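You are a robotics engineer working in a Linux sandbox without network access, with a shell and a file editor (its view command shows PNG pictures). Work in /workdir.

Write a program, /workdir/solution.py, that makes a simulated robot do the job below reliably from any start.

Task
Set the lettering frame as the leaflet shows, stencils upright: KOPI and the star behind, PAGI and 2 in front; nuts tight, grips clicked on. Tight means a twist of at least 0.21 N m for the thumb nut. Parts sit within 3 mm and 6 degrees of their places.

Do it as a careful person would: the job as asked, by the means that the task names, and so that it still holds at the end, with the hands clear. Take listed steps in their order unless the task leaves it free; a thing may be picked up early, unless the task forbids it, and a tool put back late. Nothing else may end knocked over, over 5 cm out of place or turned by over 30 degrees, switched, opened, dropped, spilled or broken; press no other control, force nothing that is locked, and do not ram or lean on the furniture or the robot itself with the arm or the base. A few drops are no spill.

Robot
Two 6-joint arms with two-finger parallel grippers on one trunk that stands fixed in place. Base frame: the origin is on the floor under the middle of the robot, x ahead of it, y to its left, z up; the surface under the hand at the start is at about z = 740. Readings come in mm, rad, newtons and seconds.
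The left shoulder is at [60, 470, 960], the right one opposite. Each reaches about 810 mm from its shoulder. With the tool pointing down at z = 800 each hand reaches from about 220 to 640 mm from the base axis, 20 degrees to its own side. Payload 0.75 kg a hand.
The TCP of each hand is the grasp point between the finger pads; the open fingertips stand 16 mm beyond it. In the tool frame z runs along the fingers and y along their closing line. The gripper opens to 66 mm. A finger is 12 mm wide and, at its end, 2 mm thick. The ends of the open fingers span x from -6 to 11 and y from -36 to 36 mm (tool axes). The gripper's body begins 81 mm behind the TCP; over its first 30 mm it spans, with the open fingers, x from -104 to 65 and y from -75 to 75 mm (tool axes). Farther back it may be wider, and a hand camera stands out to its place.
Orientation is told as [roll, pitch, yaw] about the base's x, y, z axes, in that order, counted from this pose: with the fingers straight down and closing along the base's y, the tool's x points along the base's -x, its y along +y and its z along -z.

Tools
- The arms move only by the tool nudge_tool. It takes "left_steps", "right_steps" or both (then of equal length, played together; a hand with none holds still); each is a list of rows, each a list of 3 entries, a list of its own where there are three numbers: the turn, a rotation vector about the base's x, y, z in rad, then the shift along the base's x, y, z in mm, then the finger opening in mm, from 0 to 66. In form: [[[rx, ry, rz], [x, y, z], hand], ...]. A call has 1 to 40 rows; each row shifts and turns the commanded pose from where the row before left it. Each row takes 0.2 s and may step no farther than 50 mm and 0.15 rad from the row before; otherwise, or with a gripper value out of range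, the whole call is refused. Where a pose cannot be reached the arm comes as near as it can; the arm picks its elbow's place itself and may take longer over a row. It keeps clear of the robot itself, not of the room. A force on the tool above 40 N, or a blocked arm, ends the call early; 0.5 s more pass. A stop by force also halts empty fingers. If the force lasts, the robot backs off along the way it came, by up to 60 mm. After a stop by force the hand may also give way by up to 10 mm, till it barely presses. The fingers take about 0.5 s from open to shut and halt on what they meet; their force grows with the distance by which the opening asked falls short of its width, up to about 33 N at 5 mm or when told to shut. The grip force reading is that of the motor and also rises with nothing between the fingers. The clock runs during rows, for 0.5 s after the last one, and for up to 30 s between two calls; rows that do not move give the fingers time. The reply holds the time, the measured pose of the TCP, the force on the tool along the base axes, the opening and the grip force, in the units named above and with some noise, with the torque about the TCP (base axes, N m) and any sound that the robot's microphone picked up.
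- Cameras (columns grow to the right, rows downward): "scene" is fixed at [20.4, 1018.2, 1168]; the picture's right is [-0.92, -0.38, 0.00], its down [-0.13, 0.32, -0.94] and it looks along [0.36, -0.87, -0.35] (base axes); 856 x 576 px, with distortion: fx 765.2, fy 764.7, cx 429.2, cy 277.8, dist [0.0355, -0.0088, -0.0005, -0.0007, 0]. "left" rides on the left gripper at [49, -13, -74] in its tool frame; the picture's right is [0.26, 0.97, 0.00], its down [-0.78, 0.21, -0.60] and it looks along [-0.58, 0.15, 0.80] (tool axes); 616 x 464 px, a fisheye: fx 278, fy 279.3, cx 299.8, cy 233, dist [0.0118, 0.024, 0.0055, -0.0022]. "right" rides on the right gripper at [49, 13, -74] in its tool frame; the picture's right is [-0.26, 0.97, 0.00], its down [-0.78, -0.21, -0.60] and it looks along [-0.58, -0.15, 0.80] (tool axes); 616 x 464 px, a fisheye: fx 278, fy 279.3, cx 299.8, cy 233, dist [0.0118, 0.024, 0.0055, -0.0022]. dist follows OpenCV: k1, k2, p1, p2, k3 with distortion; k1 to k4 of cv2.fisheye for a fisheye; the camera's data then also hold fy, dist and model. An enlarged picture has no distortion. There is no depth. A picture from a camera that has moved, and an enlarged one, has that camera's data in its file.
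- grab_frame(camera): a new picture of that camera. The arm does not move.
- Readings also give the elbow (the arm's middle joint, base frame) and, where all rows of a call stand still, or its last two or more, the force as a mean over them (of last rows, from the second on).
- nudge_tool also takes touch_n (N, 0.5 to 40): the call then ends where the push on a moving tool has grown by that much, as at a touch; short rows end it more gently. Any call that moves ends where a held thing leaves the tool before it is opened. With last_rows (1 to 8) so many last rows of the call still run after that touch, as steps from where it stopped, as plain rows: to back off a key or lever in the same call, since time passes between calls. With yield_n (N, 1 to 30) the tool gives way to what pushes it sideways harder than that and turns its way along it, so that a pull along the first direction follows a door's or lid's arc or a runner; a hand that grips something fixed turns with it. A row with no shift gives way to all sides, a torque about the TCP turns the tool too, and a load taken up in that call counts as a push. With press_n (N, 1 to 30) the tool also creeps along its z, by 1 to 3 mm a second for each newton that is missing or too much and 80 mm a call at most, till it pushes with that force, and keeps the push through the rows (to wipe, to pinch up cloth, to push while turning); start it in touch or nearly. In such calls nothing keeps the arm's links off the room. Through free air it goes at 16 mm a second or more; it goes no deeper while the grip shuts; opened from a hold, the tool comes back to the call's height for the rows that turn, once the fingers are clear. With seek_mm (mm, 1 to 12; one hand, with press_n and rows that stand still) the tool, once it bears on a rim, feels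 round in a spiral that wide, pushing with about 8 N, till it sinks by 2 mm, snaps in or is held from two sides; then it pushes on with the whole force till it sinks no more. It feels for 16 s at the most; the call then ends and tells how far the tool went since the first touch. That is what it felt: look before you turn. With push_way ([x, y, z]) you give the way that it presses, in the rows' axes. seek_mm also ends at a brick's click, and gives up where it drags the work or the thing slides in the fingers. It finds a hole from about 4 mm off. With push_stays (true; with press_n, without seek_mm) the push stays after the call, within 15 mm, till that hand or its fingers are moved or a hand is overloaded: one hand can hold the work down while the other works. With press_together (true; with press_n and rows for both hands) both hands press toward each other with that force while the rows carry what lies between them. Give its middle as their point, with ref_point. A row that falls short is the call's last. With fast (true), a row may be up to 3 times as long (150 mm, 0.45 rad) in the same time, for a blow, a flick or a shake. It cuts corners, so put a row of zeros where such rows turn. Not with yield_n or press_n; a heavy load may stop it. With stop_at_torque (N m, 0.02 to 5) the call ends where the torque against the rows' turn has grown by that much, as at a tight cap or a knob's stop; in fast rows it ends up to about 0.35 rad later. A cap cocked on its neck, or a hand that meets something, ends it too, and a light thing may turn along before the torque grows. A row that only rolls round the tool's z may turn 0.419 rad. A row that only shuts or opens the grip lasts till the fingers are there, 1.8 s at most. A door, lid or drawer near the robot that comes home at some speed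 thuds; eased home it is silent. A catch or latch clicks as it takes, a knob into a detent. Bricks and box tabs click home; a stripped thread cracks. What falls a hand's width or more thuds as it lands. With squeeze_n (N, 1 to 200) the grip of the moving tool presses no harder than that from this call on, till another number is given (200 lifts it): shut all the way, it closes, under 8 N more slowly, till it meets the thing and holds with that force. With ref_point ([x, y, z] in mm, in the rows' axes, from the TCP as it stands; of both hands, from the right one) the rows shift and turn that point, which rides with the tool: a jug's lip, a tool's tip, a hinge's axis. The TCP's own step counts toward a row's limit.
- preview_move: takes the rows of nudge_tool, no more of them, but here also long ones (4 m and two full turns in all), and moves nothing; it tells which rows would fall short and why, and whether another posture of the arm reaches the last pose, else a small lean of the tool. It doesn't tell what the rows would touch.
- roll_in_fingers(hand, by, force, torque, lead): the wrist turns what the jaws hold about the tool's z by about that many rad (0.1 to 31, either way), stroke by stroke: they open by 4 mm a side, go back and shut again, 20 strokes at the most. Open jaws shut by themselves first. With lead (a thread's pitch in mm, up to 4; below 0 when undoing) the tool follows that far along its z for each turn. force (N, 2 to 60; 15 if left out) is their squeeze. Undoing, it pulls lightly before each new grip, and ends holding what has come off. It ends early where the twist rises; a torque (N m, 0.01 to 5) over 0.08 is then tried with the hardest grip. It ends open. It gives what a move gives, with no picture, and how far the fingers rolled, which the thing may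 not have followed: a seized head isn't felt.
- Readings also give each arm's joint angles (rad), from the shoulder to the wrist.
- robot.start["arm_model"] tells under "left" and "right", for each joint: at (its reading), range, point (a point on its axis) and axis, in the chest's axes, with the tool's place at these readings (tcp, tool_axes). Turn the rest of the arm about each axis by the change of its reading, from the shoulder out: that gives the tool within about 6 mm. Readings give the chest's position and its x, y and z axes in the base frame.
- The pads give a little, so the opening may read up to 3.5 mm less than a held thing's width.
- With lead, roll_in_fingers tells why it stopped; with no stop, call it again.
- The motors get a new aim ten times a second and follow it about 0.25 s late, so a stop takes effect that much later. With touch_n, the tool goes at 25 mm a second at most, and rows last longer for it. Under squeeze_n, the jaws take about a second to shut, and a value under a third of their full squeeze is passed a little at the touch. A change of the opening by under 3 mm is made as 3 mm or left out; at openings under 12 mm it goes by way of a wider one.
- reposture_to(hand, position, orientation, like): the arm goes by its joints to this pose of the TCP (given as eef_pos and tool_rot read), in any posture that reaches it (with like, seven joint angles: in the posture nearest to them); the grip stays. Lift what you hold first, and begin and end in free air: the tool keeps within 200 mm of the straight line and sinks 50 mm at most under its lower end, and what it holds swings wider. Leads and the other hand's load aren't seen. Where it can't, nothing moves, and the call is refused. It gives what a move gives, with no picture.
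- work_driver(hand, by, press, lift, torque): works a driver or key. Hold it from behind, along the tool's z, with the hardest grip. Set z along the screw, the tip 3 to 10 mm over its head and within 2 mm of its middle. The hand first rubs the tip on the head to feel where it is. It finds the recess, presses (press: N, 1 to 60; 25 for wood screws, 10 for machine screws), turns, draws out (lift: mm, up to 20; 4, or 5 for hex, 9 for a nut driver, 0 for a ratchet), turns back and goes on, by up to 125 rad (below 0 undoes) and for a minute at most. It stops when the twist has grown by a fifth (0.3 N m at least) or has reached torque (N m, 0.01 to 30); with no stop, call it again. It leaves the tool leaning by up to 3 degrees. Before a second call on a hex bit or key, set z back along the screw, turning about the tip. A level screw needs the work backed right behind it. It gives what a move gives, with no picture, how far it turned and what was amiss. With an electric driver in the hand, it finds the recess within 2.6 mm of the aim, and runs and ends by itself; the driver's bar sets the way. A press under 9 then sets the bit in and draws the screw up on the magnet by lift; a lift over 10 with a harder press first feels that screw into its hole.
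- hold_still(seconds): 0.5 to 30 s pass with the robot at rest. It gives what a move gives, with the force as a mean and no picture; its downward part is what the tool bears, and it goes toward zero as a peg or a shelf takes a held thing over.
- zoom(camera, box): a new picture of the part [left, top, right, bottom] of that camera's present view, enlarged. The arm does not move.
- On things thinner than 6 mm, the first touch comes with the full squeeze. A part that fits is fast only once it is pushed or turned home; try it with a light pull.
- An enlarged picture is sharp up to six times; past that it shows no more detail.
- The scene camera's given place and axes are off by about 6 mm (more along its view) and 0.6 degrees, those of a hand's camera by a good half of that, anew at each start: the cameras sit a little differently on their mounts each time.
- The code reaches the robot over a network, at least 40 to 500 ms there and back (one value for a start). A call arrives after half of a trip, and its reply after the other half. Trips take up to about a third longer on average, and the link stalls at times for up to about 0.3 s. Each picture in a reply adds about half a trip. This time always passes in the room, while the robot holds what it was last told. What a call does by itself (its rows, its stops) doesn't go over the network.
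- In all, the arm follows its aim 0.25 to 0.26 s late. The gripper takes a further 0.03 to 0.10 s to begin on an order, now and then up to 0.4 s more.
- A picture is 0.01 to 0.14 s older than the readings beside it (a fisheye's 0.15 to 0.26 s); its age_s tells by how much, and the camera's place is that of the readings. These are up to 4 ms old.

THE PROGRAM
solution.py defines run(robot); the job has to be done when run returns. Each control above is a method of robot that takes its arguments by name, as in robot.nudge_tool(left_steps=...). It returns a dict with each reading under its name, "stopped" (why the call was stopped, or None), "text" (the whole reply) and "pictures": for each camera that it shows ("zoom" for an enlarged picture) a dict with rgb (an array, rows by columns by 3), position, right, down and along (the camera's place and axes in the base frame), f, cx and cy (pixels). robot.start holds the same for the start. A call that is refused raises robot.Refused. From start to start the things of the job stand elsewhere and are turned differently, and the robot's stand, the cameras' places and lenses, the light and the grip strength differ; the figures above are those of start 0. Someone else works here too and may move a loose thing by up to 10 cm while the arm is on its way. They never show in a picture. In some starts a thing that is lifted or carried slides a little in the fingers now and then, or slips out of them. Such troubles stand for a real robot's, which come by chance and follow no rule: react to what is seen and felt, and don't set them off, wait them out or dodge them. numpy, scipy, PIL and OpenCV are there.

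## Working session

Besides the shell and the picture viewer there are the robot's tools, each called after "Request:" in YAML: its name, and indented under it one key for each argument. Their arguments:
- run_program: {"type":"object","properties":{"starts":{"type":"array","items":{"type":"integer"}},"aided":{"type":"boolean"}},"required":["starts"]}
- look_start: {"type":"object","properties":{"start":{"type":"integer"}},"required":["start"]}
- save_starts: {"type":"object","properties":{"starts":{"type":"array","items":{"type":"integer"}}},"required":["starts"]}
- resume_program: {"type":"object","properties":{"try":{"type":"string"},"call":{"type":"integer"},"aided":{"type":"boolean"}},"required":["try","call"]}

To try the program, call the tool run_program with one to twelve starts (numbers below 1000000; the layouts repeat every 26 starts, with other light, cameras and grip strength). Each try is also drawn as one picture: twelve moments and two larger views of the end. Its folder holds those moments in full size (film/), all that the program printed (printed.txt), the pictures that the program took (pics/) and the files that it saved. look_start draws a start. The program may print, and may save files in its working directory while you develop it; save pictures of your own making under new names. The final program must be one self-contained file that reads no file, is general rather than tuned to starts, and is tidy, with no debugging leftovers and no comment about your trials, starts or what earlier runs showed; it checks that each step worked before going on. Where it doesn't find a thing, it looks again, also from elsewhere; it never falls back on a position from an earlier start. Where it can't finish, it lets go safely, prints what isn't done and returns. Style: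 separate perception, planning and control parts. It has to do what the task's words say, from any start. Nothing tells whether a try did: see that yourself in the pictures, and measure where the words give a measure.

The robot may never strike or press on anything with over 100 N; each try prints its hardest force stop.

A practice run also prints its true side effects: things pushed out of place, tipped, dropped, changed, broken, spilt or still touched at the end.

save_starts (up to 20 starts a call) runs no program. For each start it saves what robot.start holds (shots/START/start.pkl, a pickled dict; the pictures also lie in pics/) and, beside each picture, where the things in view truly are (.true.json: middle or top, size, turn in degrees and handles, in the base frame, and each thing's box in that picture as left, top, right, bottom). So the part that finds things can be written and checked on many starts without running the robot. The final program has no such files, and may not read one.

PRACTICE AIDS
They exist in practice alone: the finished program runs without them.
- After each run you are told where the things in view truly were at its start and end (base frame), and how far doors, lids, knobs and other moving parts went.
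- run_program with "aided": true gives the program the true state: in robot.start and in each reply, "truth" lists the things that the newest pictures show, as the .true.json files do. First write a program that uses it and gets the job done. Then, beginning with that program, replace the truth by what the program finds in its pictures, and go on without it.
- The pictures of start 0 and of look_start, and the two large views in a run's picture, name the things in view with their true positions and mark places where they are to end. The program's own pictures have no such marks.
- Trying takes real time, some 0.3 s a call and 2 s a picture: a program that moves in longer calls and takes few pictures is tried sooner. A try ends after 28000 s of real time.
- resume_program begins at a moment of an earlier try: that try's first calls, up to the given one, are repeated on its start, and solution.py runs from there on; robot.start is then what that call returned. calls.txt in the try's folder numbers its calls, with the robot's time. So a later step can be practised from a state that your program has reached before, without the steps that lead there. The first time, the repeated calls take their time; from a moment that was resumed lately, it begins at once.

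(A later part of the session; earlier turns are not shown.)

```bash
cd /workdir && cat src/i_work.py src/i_work2.py
```

```text
# =====================================================================================
# Control: looking
# =====================================================================================

ROWS = {ROW_X: "KOPI*", -ROW_X: "PAGI2"}
STOCK = {STENCIL: list("".join(ROWS.values()) + "R7"), PLATE: ["plate"], KNOB: ["grip"] * 2, NUT: ["nut"] * 4}
# What each hand looks at in a survey, in the bench's axes: the frame from so far and this way, then the bench.
FRAME_LOOKS = {"left": [((0, 0), 230, (0.5, -0.3, -1)), ((-30, 60), 170, (0.8, -0.8, -1))],
               "right": [((-40, -60), 250, (0.4, 0.5, -1)), ((-50, -120), 170, (0.8, 0.8, -1))]}
BENCH_LOOKS = {"left": [(-170, -20), (-170, 130), (-170, 290), (-10, 320)],
               "right": [(-170, -110), (-150, -270), (-150, -390), (-30, -330), (80, -270), (80, -390)]}
SURVEY_SHIFTS = ((0, 0), (45, 45), (30, -45))


class Observer:
    """The robot's two hands at the bench, moving about to keep the scene up to date."""

    def __init__(self, robot):
        self.link, start = Link(robot), robot.start
        chains = {side: Kinematics(start["arm_model"][side], np.array(start["chest position"])) for side in HANDS}
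        mounts = {side: inverse(self.link.pose(side)) @ View(start["pictures"][side]).told for side in HANDS}
        self.calibration, self.scene = Calibration(chains, mounts), Scene()
        self.sight = Sight(self.calibration, self.scene)
        self.arms = {side: Arm(self.link, self.calibration, side) for side in HANDS}
        self.last_seen = {}      # by name: where a part that is missing from the scene should be looked for
        self.origin = np.eye(4)  # where the frame stood at first, or where someone else has put it
        self.busy = self.arms["left"]

    def reach(self, arm):
        return Reach(self.calibration, arm.side)

    @property
    def reaches(self):
        return [self.reach(arm) for arm in self.arms.values()]

    def on_frame(self, place):
        return self.scene.frame.T @ place

    def lying_on_frame(self, parts):
        return [part for part in parts if (np.abs(self.miss(part, np.eye(4))[:2]) < (92, 155)).all()]

    def put_frame(self, T):
        """The frame has been slid to about this pose, with all that lies on it."""
        self.calibration.put_frame(T, 3, 1.5 * DEG)
        for part in self.lying_on_frame(self.scene.loose):
            part.T = self.calibration.frame @ inverse(self.scene.frame.T) @ part.T
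        self.scene.put_frame(self.calibration.frame)

    def miss(self, part, place):
        """How far a part is from a place on the frame, in the frame's axes."""
        return gap(inverse(self.scene.frame.T) @ part.T, place)

    def ground(self):
        """A function that gives the height of what loose parts may lie on."""
        with self.scene.without(*self.scene.loose):
            heights = height_map(self.scene.bodies)
        heights = cv2.morphologyEx(heights, cv2.MORPH_OPEN, np.ones((3, 3)))
        top = BOARD_Z + (FRAME_TOP if not self.scene.fitted else PLATE_Z + 5)
        return lambda points: np.minimum(heights[map_cells(points)], top)

    def travel(self, arm, tool, opening=None, headroom=14):
        """Takes a hand, and what it holds, to a pose over everything on the way; the other hand makes room."""
        for other in self.arms.values():
            if other is not arm:
                self.park(other)
        self.busy = arm
        self.glide(arm, tool, opening, headroom)

    def glide(self, arm, tool, opening, headroom):
        points = np.vstack(hand_skin(max(arm.asked, arm.opening, opening or 0)))
        if arm.load:
            points = np.r_[points, apply(inverse(arm.grip), PART_SKINS[arm.load.shape])]
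        if arm.follow(route(arm.chain, Room(self.scene), arm.tool, tool, points, headroom), opening):
            raise Trouble("the hand was stopped on its way")

    def park(self, arm):
        home = self.calibration.stance @ pose((300, arm.chain.shoulder[1] * 0.9, 960), tool_axes(0))
        if norm(arm.tool[:3, 3] - home[:3, 3]) > 40:
            self.glide(arm, home, OPEN, 40)

    def picture(self, arm):
        """A new view from a hand's camera, placed against the bench."""
        view = self.sight.view(self.link.picture(arm.side), arm.side, arm.opening, arm.load, arm.grip)
        if not arm.load and arm.opening > 45:
            self.sight.fit_mount(view)
        if arm.side in self.sight.calibrated:
            self.sight.localise(view)
        else:
            self.sight.find_frame(view)
        logview(self,view) #DEV
        return view

    def close_up(self, arm, view, points):
        """An enlarged view of these points, from where a view was just taken."""
        return self.sight.enlarged(self.link.zoom(arm.side, view.project(points)), view)

    def look(self, arm, point, distance, direction=-Z, yaw=None, headroom=14):
        """A list with a view of a point; empty if this hand can't get one."""
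        mount = self.calibration.mount(arm.side)
        tool = lookout(self.reach(arm), Room(self.scene), mount, point, distance, direction, yaw)
        if tool is None:
            return []
        self.travel(arm, tool, OPEN, headroom)
        return [self.picture(arm)]

    def look_at(self, point, distance, slant=0.0, headroom=14):
        """The same from whichever hand is handy; the slant tips the view away from that hand's shoulder."""
        for arm in sorted(self.arms.values(), key=lambda arm: norm(arm.chain.shoulder - point) - 120 * (arm is self.busy)):
            views = self.look(arm, point, distance, slant * unit((point - arm.chain.shoulder) * (1, 1, 0)) - Z, None, headroom)
            if views:
                return views
        return []

    def inspect(self, place, distance=120):
        """Views of a place on the frame, which may have slid since it was last seen."""
        for shift, angle, farther in ((2, 0.7, 0), (8, 3, 60), (25, 8, 130)):
            self.calibration.loosen_frame(shift, angle * DEG)
            views = self.look_at(self.on_frame(place)[:3, 3], distance + farther, 0.9, 14 + shift)
            if views and views[0].placed:
                return views
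        before = self.scene.frame.T
        for offset in (0 * Y, 80 * Y, -80 * Y):
            if any(map(self.sight.follow_frame, self.look_at(before[:3, 3] + offset, 330, 0.5, 60))):
                if not self.scene.clamped and norm(gap(self.scene.frame.T, before)[:3]) > 30:
                    self.origin = self.scene.frame.T @ inverse(before) @ self.origin
                return self.look_at(self.on_frame(place)[:3, 3], distance, 0.9, 30)
        raise Trouble("the frame is not where it was")

    def find_frame(self):
        """Finds the frame in the first picture of the left hand, or else from elsewhere."""
        start = self.link.robot.start
        views = [self.sight.view(start["pictures"][side], side, start[side + "_opening"]) for side in HANDS]
        for view in views:
            self.sight.fit_mount(view)
        self.sight.find_frame(views[0])
        for x, y in ((500, 160), (460, 20), (540, 300), (580, 100)):
            if not self.sight.calibrated:
                self.look(self.arms["left"], np.array([x, y, BOARD_Z]), 300, (0.5, 0, -1), None, 100)
        if not self.sight.calibrated:
            raise Trouble("the frame was not found")
        self.origin = self.scene.bench.T
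        self.scene.kept_free = [Body(STAND, self.calibration.stance), Body(SURROUNDS, self.scene.bench.T)]

    def survey(self, shift=(0, 0)):
        """Looks over the whole bench."""
        views = []
        for side, arm in self.arms.items():
            for place, distance, direction in FRAME_LOOKS[side]:
                views += self.look(arm, apply(self.scene.frame.T, (*np.add(place, shift), 8)), distance, direction, None, 50)
            for place in BENCH_LOOKS[side]:
                views += self.look(arm, apply(self.scene.bench.T, (*np.add(place, shift), 8)), 200, -Z, 0, 50)
        self.scene.kept_free[0].T = self.calibration.stance
        views = [view for view in views if view.side in self.sight.calibrated]
        for view in views:
            self.sight.localise(view, learn=False)
        self.take_stock(views)

    def refit(self, part, views, firm=True, guesses=()):
        """Fits a part to new views, from its pose or from the guesses; True if they show it there.

        If firm, its height and tilt are trusted.
        """
        probes = [Body(part.shape, T) for T in guesses or [part.T]]
        tilt = 0.7 * DEG if firm and abs(part.T[2, 2]) > 0.995 else 5 * DEG
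        information = spread((4, 4, 0.8 if firm else 2.5), (tilt, tilt, 5 * DEG))
        with self.scene.without(part):
            merits = [refit(probe, views, self.scene, information, starts=4) for probe in probes]
        part.merit=max(merits) #DEV
        if max(merits) > 0.5:
            part.T = probes[np.argmax(merits)].T
        return max(merits) > 0.5

    def is_shown(self, part, views):
        """Whether the views would show enough of a part to tell if it is there."""
        return sum(len(Outline(view, part, self.scene.bodies)) for view in views) > 25

    def lose(self, part):
        self.last_seen[part.name] = part.at
        self.scene.fitted.pop(part, None)
        if part in self.scene.parts:
            self.scene.parts.remove(part)

    def missing(self, shape):
        names = list(STOCK[shape])
        for part in self.scene.parts + [arm.load for arm in self.arms.values() if arm.load]:
            if part.name in names:
                names.remove(part.name)
        return names

    def take_stock(self, views):
        """Drops the loose parts that the views show to be gone, and adds those that the scene lacks."""
        scene = self.scene
        for part in scene.loose:
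            near = [view for view in nearest_views(views, part.at, scene, 3) if norm(view.at - part.at) < 280]
            if self.is_shown(part, near) and not self.refit(part, near):
                say('  gone',part.name,part.at,round(part.merit,2)) #DEV
                self.lose(part)
        ground = self.ground()
        for shape in STOCK:
            names = self.missing(shape)
            if not names:
                continue
            found = (find_plate(views, scene, ground) if shape is PLATE
                     else find_parts(shape, len(names), views, scene, ground))
            if shape is STENCIL and found:
                name_stencils(names, views, scene)
            for part in found:
                part.name = part.name or names[0]
            say('  found',[(p.name,p.at.round().astype(int).tolist(),int(tilt_of(p.T)/DEG)) for p in found],'of',names) #DEV

    def find(self, name):
        """The loose parts of this name; where one has been lost, the hands look for it first."""
        def known():
            return [part for part in self.scene.loose if part.name == name]

        def lost():
            return any(name in self.missing(shape) for shape in STOCK)

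        if lost() and name in self.last_seen:
            views, centre = [], self.last_seen.pop(name) * (1, 1, 0) + Z * (BOARD_Z + 8)
            for offset in (0 * X, -70 * X + 50 * Y, -70 * X - 50 * Y, 60 * X - 60 * Y, 60 * X + 60 * Y):
                views += self.look_at(centre + offset, 190, 0, 30)
                if len(views) > 1:
                    self.take_stock(views)
                if not lost():
                    break
            if lost():
                self.survey()
        for shift in SURVEY_SHIFTS:
            if not known():
                self.survey(shift)
        if not known():
            raise Trouble(f"no part '{name}' was found")
        return known()


# =====================================================================================
# Control: picking and placing
# =====================================================================================

class Handler(Observer):
    """Moves parts from place to place."""

    def __init__(self, robot):
        super().__init__(robot)
        self.shunned = []        # the hops whose picks have failed in the present step

    def move(self, arm, tools, **options):
        if arm.follow(tools, **options):
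            raise Trouble("the hand was stopped")

    def steady(self, arm, tool, *tolerances):
        if arm.settle(tool, *tolerances):
            raise Trouble("the hand was stopped")

    def plan(self, parts, goals, turns=(0,)):
        """The first hop of the cheapest way for one of the parts to a goal. One that lies on the frame comes first."""
        parts = self.lying_on_frame(parts) or parts
        for spots in (24, 90):
            hops = []
            for part in sorted(parts, key=lambda part: norm(part.at - goals[0][0][:3, 3])):
                with self.scene.without(part):
                    hop = Planner(part, Room(self.scene), self.reaches).plan(goals, turns, self.shunned, spots)
                if hop:
                    hops.append(hop)
                    if hop.cost < HOP_COST + 1.5:
                        break
            if hops:
                return min(hops, key=lambda hop: hop.cost)
        raise OutOfReach("no grip reaches")

    def confirm(self, part, view):
        """Fits a part that is about to be picked up to a close view."""
        before=part.T.copy() #DEV
        seen = self.refit(part, [view])
        say('  seen',round(part.merit,2),gap(part.T,before)[:3],'view',len(VLOG)-1) #DEV
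        if not seen:
            self.lose(part)
            raise Trouble("the part is not where it was")
        self.check_sign(part, view)

    def check_sign(self, part, view):
        reading = part.shape is STENCIL and other_reading(part, view)
        if reading:
            for other in self.scene.loose:
                if other.name == reading[0] != part.name:
                    self.lose(other)
            part.name, part.T = reading[0], part.T @ flat_pose(0, 0, 0, reading[1])
            raise Trouble("the stencil was misread")

    def pick(self, hop):
        arm, part, skew = self.arms[hop.side], hop.part, flat_pose(0, 0, 0, hop.skew)
        opening = min(hop.width + SKEW_ROOM * abs(hop.skew) + FINGER_ROOM + 5, OPEN)
        part.T = hop.pick @ inverse(skew @ hop.grip)
        way_up = unit(Z - hop.pick[2, 1] * hop.pick[:3, 1])
        say('pick',part.name,part.at,hop.side,hop.width,angs(hop.pick),'skew',round(hop.skew/DEG),'cost',round(hop.cost,1),'last',hop.last,'t',self.link.readings['time']) #DEV
        self.travel(arm, moved(hop.pick, 36 * way_up), opening)
        self.confirm(part, self.picture(arm))
        tool = part.T @ skew @ hop.grip
        self.steady(arm, moved(tool, 16 * way_up), 2.0, 5.0, 2 * DEG)
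        self.steady(arm, tool, 1.3, 1.7, 1.5 * DEG)
        miss=gap(arm.tool,tool) #DEV
        arm.fingers(0)
        say('  miss',miss[:3],'opening',arm.opening,'grip force',self.link.readings[arm.side+'_finger_force']) #DEV
        if not max(hop.width - 4.5, SHUT) < arm.opening < hop.width + 3:
            arm.fingers(opening)
            arm.follow([moved(tool, 36 * way_up)])
            self.lose(part)
            raise Trouble("the fingers did not close on the part")
        arm.load, arm.width, arm.source = part, hop.width, arm.tool
        arm.grip = centred(inverse(part.T @ skew) @ arm.tool, hop.grip)
        self.scene.parts.remove(part)
        self.move(arm, [moved(tool, 25 * Z)], speed=20)

    def check_grip(self, arm):
        """Looks at how the part sits in the fingers, and at the frame."""
        view = self.picture(arm)
        if view.contrary:
            raise Trouble("the frame is not where it was")
        before=arm.grip #DEV
        arm.grip, merit = self.sight.fit_grip(view, arm.load, arm.grip)
        d=gap(inverse(arm.grip),inverse(before));say('  grip',round(merit,2),d[:3],d[3:]/DEG,'view',len(VLOG)-1,view.placed,round(view.share,2),view.count,view.step[:3]) #DEV

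    def release(self, arm, rise=35):
        part = arm.load
        part.T, arm.load = arm.tool @ inverse(arm.grip), None
        self.scene.parts.append(part)
        arm.fingers(min(arm.width + FINGER_ROOM - 1, OPEN))
        arm.follow([moved(arm.tool, rise * Z)], speed=20)

    def place(self, arm, target, slack):
        """Sets the part down at the pose that the function target gives.

        The hand steers back where it is held up, or ends farther aside than the slack.
        """
        part = arm.load
        self.travel(arm, moved(target() @ arm.grip, 22 * Z))
        self.check_grip(arm)
        tool, aside = target() @ arm.grip, np.zeros(3)
        self.steady(arm, moved(tool, 9 * Z), 0.8, 3.0, 1.0 * DEG)
        hover=gap(arm.tool,moved(tool, 9 * Z)) #DEV
        for _ in range(5):
            self.move(arm, [moved(tool, aside)], speed=4, free=False)
            miss = gap(arm.tool, tool)[:3]
            say('  place',target()[:3,3],angs(arm.tool),'hover miss',hover[:3],'end miss',miss,arm.force) #DEV
            if norm(miss[:2]) < (slack if miss[2] < 1.2 else 0.5):
                break
            aside[:2] -= 0.75 * miss[:2]
        self.release(arm)
        part.T = target()

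    def lay(self, hop):
        """Ends a hop on the board, and looks how the part lies there; one that leans a little rights itself."""
        arm, part = self.arms[hop.side], hop.part
        self.place(arm, lambda: hop.rest, 6)
        if tilt_of(part.T) < 25 * DEG:
            part.T = pose((*part.at[:2], hop.ground - part.shape.corners[:, 2].min()), levelled(part.T)[:3, :3])
        views = [self.picture(arm)]
        if not any(self.refit(part, views, firm) for firm in (True, False)):
            self.lose(part)
            raise Trouble("the part did not stay where it was put")
        say('  lies',round(hop.part.merit,2),gap(hop.part.T,hop.rest)[:3]) #DEV

    def bring(self, parts, goals, turns=(0,)):
        """Moves one of the parts on till a hand holds it in a grip that reaches a goal; returns that last hop."""
        for _ in range(5):
            hop = self.plan(parts, goals, turns)
            self.shunned.append(hop)
            self.pick(hop)
            self.shunned.pop()
            if hop.last:
                return hop
            self.lay(hop)
            parts = [hop.part]
        raise Trouble("the part got no nearer to its place")

    def reach_for(self, tools, opening, onward=np.eye(4)):
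        """Takes a hand to the easiest of these poses at the frame; returns the arm and its pose."""
        choice = easiest(self.reaches, Room(self.scene), tools, opening, onward)
        if choice is None:
            raise OutOfReach("no hand reaches there")
        arm, place = self.arms[choice[0]], inverse(self.scene.frame.T) @ choice[1]
        self.travel(arm, moved(choice[1], 30 * Z), max(opening, NUT_OPENING))
        if self.picture(arm).contrary:
            raise Trouble("the frame is not where it was")
        arm.fingers(opening)
        self.steady(arm, moved(self.on_frame(place), 15 * Z), 1.5, 4.0, 2 * DEG)
        self.steady(arm, self.on_frame(place), 1.3, 1.7, 1.5 * DEG)
        return arm, self.on_frame(place)

    def put_back(self, arm):
        """Lays the part in the hand where it was taken; a nut or grip, which could roll off an edge, goes on the open board."""
        tool, shape = arm.source, arm.load.shape
        if shape in (NUT, KNOB):
            room, rest = Room(self.scene), tool @ inverse(arm.grip)
            foot = np.r_[rest[:2, 3], apply(rest, shape.corners)[:, 2].min()]
            tools = [moved(tool, spot[:3] - foot) for spot in room.free_spots(shape.radius + 12, 40)]
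            choice = tools and easiest([self.reach(arm)], room, np.array(tools), arm.width + FINGER_ROOM)
            tool = choice[1] if choice else tool
        self.travel(arm, moved(tool, 20 * Z))
        arm.follow([moved(tool, Z)], speed=6, free=False)
        self.release(arm)

    def recover(self):
        """Brings the hands back to a known state after a trouble: empty and off the bench."""
        for arm in self.arms.values():
            if arm.load and arm.opening < max(arm.width - 8, SHUT):
                arm.load.T = arm.tool @ inverse(arm.grip)
                self.lose(arm.load)
                arm.load = None
            elif not arm.load and arm.asked == 0 and arm.opening > SHUT:
                arm.fingers(min(arm.opening + FINGER_ROOM + 2, OPEN))
            if arm.tool[2, 3] < BOARD_Z + 70:
                arm.follow([moved(arm.tool, 20 * Z)], speed=10)
            if arm.load:
                self.put_back(arm)
```

```bash
cd /workdir && cat src/i_work3.py
```

```text
# =====================================================================================
# Control: nuts and grips
# =====================================================================================

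TIGHT, TWIST = 0.21, 0.32            # N m: the twist that is asked of a nut, and the twist that it is given


class Stud:
    """A stud of the frame, and what is known of the nut on it."""

    def __init__(self, x, y):
        self.x, self.y = x, y
        self.clear()

    def clear(self):
        self.nut, self.engaged, self.twist = None, False, 0.0
        self.height, self.yaw = NUT_START, 0.0
        self.felt = np.zeros(3)      # where the hand feels the stud, from where the camera sees it
        self.unseen = 0              # strokes since the camera last saw the nut
        self.free_runs = []          # the fingers' opening and the twist's reading while the nut ran freely

    @property
    def tight(self):
        return self.twist > TIGHT + 0.03

    def place(self, height=None):
        return flat_pose(self.x, self.y, self.height if height is None else height, self.yaw)

    def wind(self, angle):
        self.yaw -= angle
        self.height -= LEAD * angle / (2 * np.pi)


class Fitter(Handler):
    """Puts parts over the frame's studs and pins, turns them and presses them home."""

    def __init__(self, robot):
        super().__init__(robot)
        self.pull = 0            # how far toward the robot the frame is to stand during the work

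    @property
    def workplace(self):
        return self.origin @ pose((-self.pull, 0, 0))

    @staticmethod
    def give(arm, force):
        """About how far the hand has to aim below what it touches to press with this force."""
        return force * (norm((arm.tool[:3, 3] - arm.chain.shoulder)[:2]) / 600) ** 2

    def sight_post(self, arm, rims, place):
        """Looks closely at the part in the hand and at the stud or pin that is to take it.

        Returns the tool's pose at which the part's bore meets the post's tip, and the way in which the camera saw that.
        """
        def foot():
            return apply(self.scene.frame.T, (*place[:2, 3], 0))

        def meeting():
            part = self.on_frame(place)
            return moved(part @ arm.grip, foot() + top - apply(part, Z * arm.load.shape.corners[:, 2].min()))

        top, mount = Z * rims[0][1], self.calibration.mount(arm.side)
        self.travel(arm, sighting_pose(self.reach(arm), moved(meeting(), 20 * Z), mount, arm.load.shape, arm.grip, foot() + top))
        view = self.picture(arm)
        if view.contrary:
            raise Trouble("the frame is not where it was")
        held = apply(arm.tool @ inverse(arm.grip), 1.1 * arm.load.shape.corners)
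        close = self.close_up(arm, view, np.r_[held, foot() + top + 10 * np.array([X, Y, -X, -Y])])
        before=arm.grip #DEV
        arm.grip, merit = self.sight.fit_grip(close, arm.load, arm.grip)
        d=gap(inverse(arm.grip),inverse(before));say('  grip',round(merit,2),d[:3],d[3:]/DEG,'view',len(VLOG)-1,view.placed,round(view.share,2),view.count) #DEV
        if merit < 0.3:
            raise Trouble("the part does not sit in the fingers as it was taken")
        shift = self.sight.fit_post(close, rims, foot())
        shift = np.zeros(3) if shift is None else shift + gap(arm.tool, view.T @ inverse(view.mount))[:3]
        return moved(meeting(), shift), unit(foot() + top - view.at)

    def feel_for_stud(self, arm, stud):
        """Taps the nut in the hand on a stud till its bore drops over the tip; returns the tool's pose there.

        The first tap lands beside the bore and tells the tip's height. Each miss makes its surroundings less likely.
        """
        level, ray = self.sight_post(arm, STUD_RIMS, stud.place())
        mouth = apply(inverse(arm.grip), Z * NUT.corners[:, 2].min())
        tip, grid = apply(level, mouth), level_grid((-5, 5), (-5, 5), 0, 0.25)
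        aim, drift, tops = 5.5 * unit(level[:3, 1] * (1, 1, 0)), np.zeros(3), []
        for _ in range(12):
            self.steady(arm, moved(level, aim - drift + 9 * Z), 0.6, 4.0)
            over = apply(arm.tool, mouth) - tip
            self.move(arm, [moved(level, aim - drift - (4 + self.give(arm, 5)) * Z)], speed=5, free=False)
            landed = apply(arm.tool, mouth) - tip
            say('  tap',aim[:2],over,landed,arm.force) #DEV
            if tops and landed[2] < np.median(tops) - 2.2:
                return moved(level, landed)
            if not tops:
                likely = np.exp(-0.5 * ((grid - ray * np.clip(landed[2], -2, 2) / ray[2])[..., :2] ** 2).sum(-1) / 1.2 ** 2)
                likely += 0.02
            likely *= 1 - 0.9 * ramp(np.linalg.norm((grid - landed)[..., :2], axis=-1), 1.8, 0.8)
            tops.append(landed[2])
            drift += ((landed - over) * (1, 1, 0) - drift) / (len(tops) + 0.5)
            aim = grid[np.unravel_index(ndimage.gaussian_filter(likely, 4).argmax(), likely.shape)]
        raise Trouble("the nut does not go over its stud")

    def start_nut(self, arm, stud):
        """Sets the nut in the hand on the stud's tip and turns it into the thread."""
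        tool = self.feel_for_stud(arm, stud)
        middle = (tool @ inverse(arm.grip))[:3, 3]
        arm.follow([swung(tool, middle, -Z * angle) for angle in np.linspace(0, FLAT, 6)], speed=25, free=False, push=3.5)
        say('  nut turned',gap(arm.tool@inverse(arm.grip),pose(middle))[:3],arm.force,'felt',middle - self.on_frame(stud.place(NUT_START))[:3, 3]) #DEV
        stud.nut = arm.load
        self.book(arm, stud, FLAT)
        self.release(arm)

    def check_nut(self, stud):
        """Looks whether the nut is about as far down as its turns tell; False if it is not seen on its stud."""
        for distance in (120, 165):
            views = self.inspect(stud.place(), distance)
            probes = [Body(NUT, self.on_frame(stud.place(height) @ flat_pose(0, 0, 0, yaw)))
                      for height in (stud.height, stud.height + 3.5, NUT_START) for yaw in (0, FLAT / 2)]
            with self.scene.without(stud.nut):
                merits = [refit(probe, views, self.scene, spread(2, (2 * DEG, 2 * DEG, 8 * DEG))) for probe in probes]
            miss = self.miss(probes[np.argmax(merits)], stud.place())
            say('  nut seen',np.array(merits)*100,miss*[1,1,1,57,57,57],'view',len(VLOG)-1,'slide',self.calibration.state[SLIDE]*[1,1,57]) #DEV
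            if max(merits) > 0.5 and norm(miss[:2]) < 5:
                if miss[2] > 3.5 and not stud.tight:
                    stud.height = min(stud.height + miss[2], NUT_START)
                    self.scene.fitted[stud.nut] = stud.place()
                stud.engaged |= stud.height < NUT_START - 3.5
                return True
        return False

    def swing_for(self, stud):
        with self.scene.without(stud.nut):
            swing = plan_swing(self.on_frame(stud.place(NUT_Z))[:3, 3], self.reaches, Room(self.scene))
        if swing is None:
            raise OutOfReach("no hand can turn the nut")
        say('swing',swing.side,round(swing.tilt/DEG),round(swing.span/DEG)) #DEV
        return self.arms[swing.side], swing

    def middle(self, stud):
        return self.on_frame(stud.place())[:3, 3] + stud.felt

    def arc(self, stud, swing, start, end):
        return [swing.tool(self.middle(stud), angle) for angle in np.linspace(start, end, int(abs(end - start) / 0.14) + 2)]

    def sight_nut(self, arm, stud):
        """Looks where a nut is, and how it is turned, from the open hand over it."""
        self.calibration.loosen_frame(2.5, 1.2 * DEG)
        before, view = self.middle(stud), self.picture(arm)
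        if view.contrary:
            raise Trouble("the frame is not where it was")
        nut = self.on_frame(stud.place())
        probes = [Body(NUT, pose(nut[:3, 3] if view.placed else before, nut[:3, :3] @ turn(Z * yaw))) for yaw in (0, FLAT / 2)]
        with self.scene.without(stud.nut):
            merits = [refit(probe, [view], self.scene, spread((4, 4, 0.7), np.array([1, 1, 10]) * DEG), starts=2)
                      for probe in probes]
        miss = gap(probes[np.argmax(merits)].T, nut)
        if max(merits) > 0.55:
            stud.felt = (miss + gap(arm.tool, view.T @ inverse(view.mount)))[:3] * (1, 1, 0)
            stud.yaw += wrap(miss[5], FLAT)
        elif view.placed:
            stud.felt = np.zeros(3)
        stud.unseen = 0
        say('  sighted',np.array(merits)*100,miss*[1,1,1,57,57,57],'change',self.middle(stud)-before,'view',len(VLOG)-1,view.placed,'slide',self.calibration.state[SLIDE]*[1,1,57]) #DEV

    def open_on_nut(self, arm, stud, swing):
        """Brings the open fingers to a nut's flats near the start of the swing; returns how far into the swing that is."""
        def first():
            return wrap(swing.first - yaw_of(self.on_frame(stud.place())) - FLAT / 2 + 0.1, FLAT) + FLAT / 2 - 0.1

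        def tool(rise=0):
            return swing.tool(self.middle(stud) + rise * Z, first())

        if norm(apply(arm.tool, PAD) - self.middle(stud)) > 14:
            stud.felt = np.zeros(3)
            self.travel(arm, tool(20), NUT_OPENING)
            self.sight_nut(arm, stud)
            self.steady(arm, tool(16), 2.0, 5.0, 3 * DEG)
        else:
            self.move(arm, self.arc(stud, swing, wrap(swing.first - tool_angles(arm.tool)[0] - np.pi / 2) + np.pi / 2, first()))
            if stud.unseen >= 4:
                self.sight_nut(arm, stud)
        self.steady(arm, tool(), 1.2, 1.5, 1.5 * DEG)
        return first()

    def grasp_nut(self, arm, stud, swing):
        """Shuts the fingers on a nut's flats; if the strokes have worked the frame away, drags it back by the nut first."""
        for may_drag in (True, False):
            first = self.open_on_nut(arm, stud, swing)
            arm.fingers(0)
            if not 24 < arm.opening < 32:
                raise Trouble("the fingers did not close on the nut")
            start, way = arm.tool, ((self.workplace @ stud.place())[:3, 3] - self.middle(stud)) * (1, 1, 0)
            if not may_drag or stud.unseen or norm(way) < 12:
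                stud.unseen += 1
                return first
            arm.drag(moved(start, way))
            self.put_frame(dragged(self.scene.frame.T, self.middle(stud), gap(arm.tool, start)[:3] * (1, 1, 0)))
            stud.unseen = 4
            arm.fingers(NUT_OPENING)

    def turn_nut(self, arm, stud, swing, start, end, **options):
        """Turns the hand with the nut, bearing down so that the frame stays; returns the angle and why it stopped."""
        before = tool_angles(arm.tool)[0]
        stopped = arm.follow(self.arc(stud, swing, start, end), free=False, push=3, **options)
        if arm.opening < 20:
            raise Trouble("the nut has left the fingers")
        return wrap(before - tool_angles(arm.tool)[0] - np.pi / 2) + np.pi / 2, stopped

    def book(self, arm, stud, angle):
        """Notes the turn of a nut that lies flat in the fingers, and has gone about this far."""
        stud.wind(angle + wrap(yaw_of(self.on_frame(stud.place())) - tool_angles(arm.tool)[0] - angle, FLAT))
        self.scene.fitted[stud.nut] = stud.place()

    def run_down(self, stud, height):
        """Turns a nut down to this height, or till it bears; True if it is then about on the plate."""
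        arm, swing = self.swing_for(stud)
        stopped = None
        while stud.height > height + 0.05 and not stopped:
            first = self.grasp_nut(arm, stud, swing)
            before, centre = arm.tool, self.middle(stud)
            last = min(swing.span, first + (stud.height - height) / LEAD * 2 * np.pi)
            angle, stopped = self.turn_nut(arm, stud, swing, first, last, speed=30, stop_at_torque=0.3)
            self.book(arm, stud, angle)
            if not stopped:
                stud.free_runs.append((arm.opening, arm.moment[2]))
                stud.felt[:2] += np.clip(axis_shift(before, arm.tool, centre), -2, 2)
            say('  stroke %3.0f %3.0f w%.1f h%.2f'%(first/DEG,angle/DEG,arm.opening,stud.height),'miss',gap(arm.tool,self.arc(stud,swing,last,last)[0])[:3],'felt',stud.felt[:2],'F',arm.force,'Mz %.2f'%arm.moment[2],'t',self.link.readings['time']) #DEV
            arm.fingers(NUT_OPENING)
        self.move(arm, [moved(arm.tool, 25 * Z)])
        self.check_nut(stud)
        return stud.height < height + (3 if stopped else 0.3)

    def bear_on(self, arm, stud, swing):
        """One stroke in small steps, till the twist is there or the hold gives; returns the twist and if it gave."""
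        width, idle = np.median(stud.free_runs or [(27, 0.08)], axis=0)
        angle, step, most, square = self.grasp_nut(arm, stud, swing), 4 * DEG, 0.0, False
        spot, gave = apply(arm.tool, PAD), False
        stud.unseen += 3
        while angle < swing.span and most < TWIST and not gave:
            turned, stopped = self.turn_nut(arm, stud, swing, angle, angle + step, speed=15)
            angle += step
            twist = arm.moment[2] - np.clip(idle, 0.04, 0.1)
            if twist > TIGHT:
                twist = arm.resting_twist() - np.clip(idle, 0.04, 0.1)
            most = max(most, twist)
            if arm.opening < width + 0.6:
                self.book(arm, stud, turned * square)
                square = True
            gave = bool(stopped) or square and arm.opening > width + 0.8 or norm((apply(arm.tool, PAD) - spot)[:2]) > 7
            step = 14 * DEG if twist < 0.12 and arm.opening < width + 0.3 else 4 * DEG
            say('   %3.0f h%.2f tw %.2f w%.1f'%(angle/DEG,stud.height,twist,arm.opening),apply(arm.tool,PAD)-spot,'gave'*int(gave)) #DEV
        arm.fingers(NUT_OPENING)
        return most, gave

    def tighten(self, stud):
        """Gives a nut its twist; returns how far it went."""
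        arm, swing = self.swing_for(stud)
        top, best, slips = stud.height, 0.0, 0
        while best < TWIST and slips < 4 and stud.height > top - 1.5:
            twist, gave = self.bear_on(arm, stud, swing)
            best, slips = max(best, twist), slips + (gave or twist > TIGHT)
            if gave and best < TWIST:
                self.move(arm, [moved(arm.tool, 25 * Z)])
                self.inspect(stud.place())
        angle, stud.twist = (top - stud.height) / LEAD * 2 * np.pi, best
        say('  TIGHTENED %.2f by %.0f slips %d'%(best,angle/DEG,slips),'t',self.link.readings['time']) #DEV
        if arm.tool[2, 3] < BOARD_Z + stud.height + 25:
            self.move(arm, [moved(arm.tool, 25 * Z)])
            self.check_nut(stud)
        return angle

    def put_on_pin(self, arm, seat):
        """Sets the grip in the hand over its pin and presses it as hard as the fingers hold.

        A miss may swivel it between the pads, so each try begins with a new look.
        """
        snaps = self.link.snaps
        for aside in (0 * X, 0 * X, 1.5 * X, -1.5 * X, 1.5 * Y, -1.5 * Y):
            level = moved(self.sight_post(arm, PIN_RIMS, seat)[0], aside)
            self.steady(arm, moved(level, 7 * Z), 0.6, 3.0)
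            over=gap(arm.tool,level)[:3] #DEV
            stopped = arm.follow([moved(level, -3 * Z)], speed=4, free=False)
            mid=gap(arm.tool,level)[:3] #DEV
            stopped = stopped or arm.follow([moved(level, -4.5 * Z)], free=False, push=4)
            say('  pin',aside[:2],over,mid,gap(arm.tool,level)[:3],arm.force) #DEV
            if self.link.snaps == snaps and not stopped and gap(arm.tool, level)[2] < -2:
                arm.press(self.on_frame(seat)[:3, 3], 22, (self.on_frame(seat) @ arm.grip)[2, 3] - 3)
            if self.link.snaps > snaps or gap(arm.tool, level)[2] < -5:
                self.release(arm)
                return
            self.move(arm, [moved(arm.tool, 15 * Z)], speed=8)
            self.calibration.loosen_frame()
        raise Trouble("the grip does not go over its pin")

    def push_home(self, knob, force):
        """Presses on the top of a grip with the shut fingers."""
        top = apply(knob.T, Z * KNOB.corners[:, 2].max())
        arm, tool = self.reach_for(poking_tools(top + 3 * Z), 0)
        arm.press(top, force, tool[2, 3] - 12)
        self.move(arm, [moved(tool, 25 * Z)])
```

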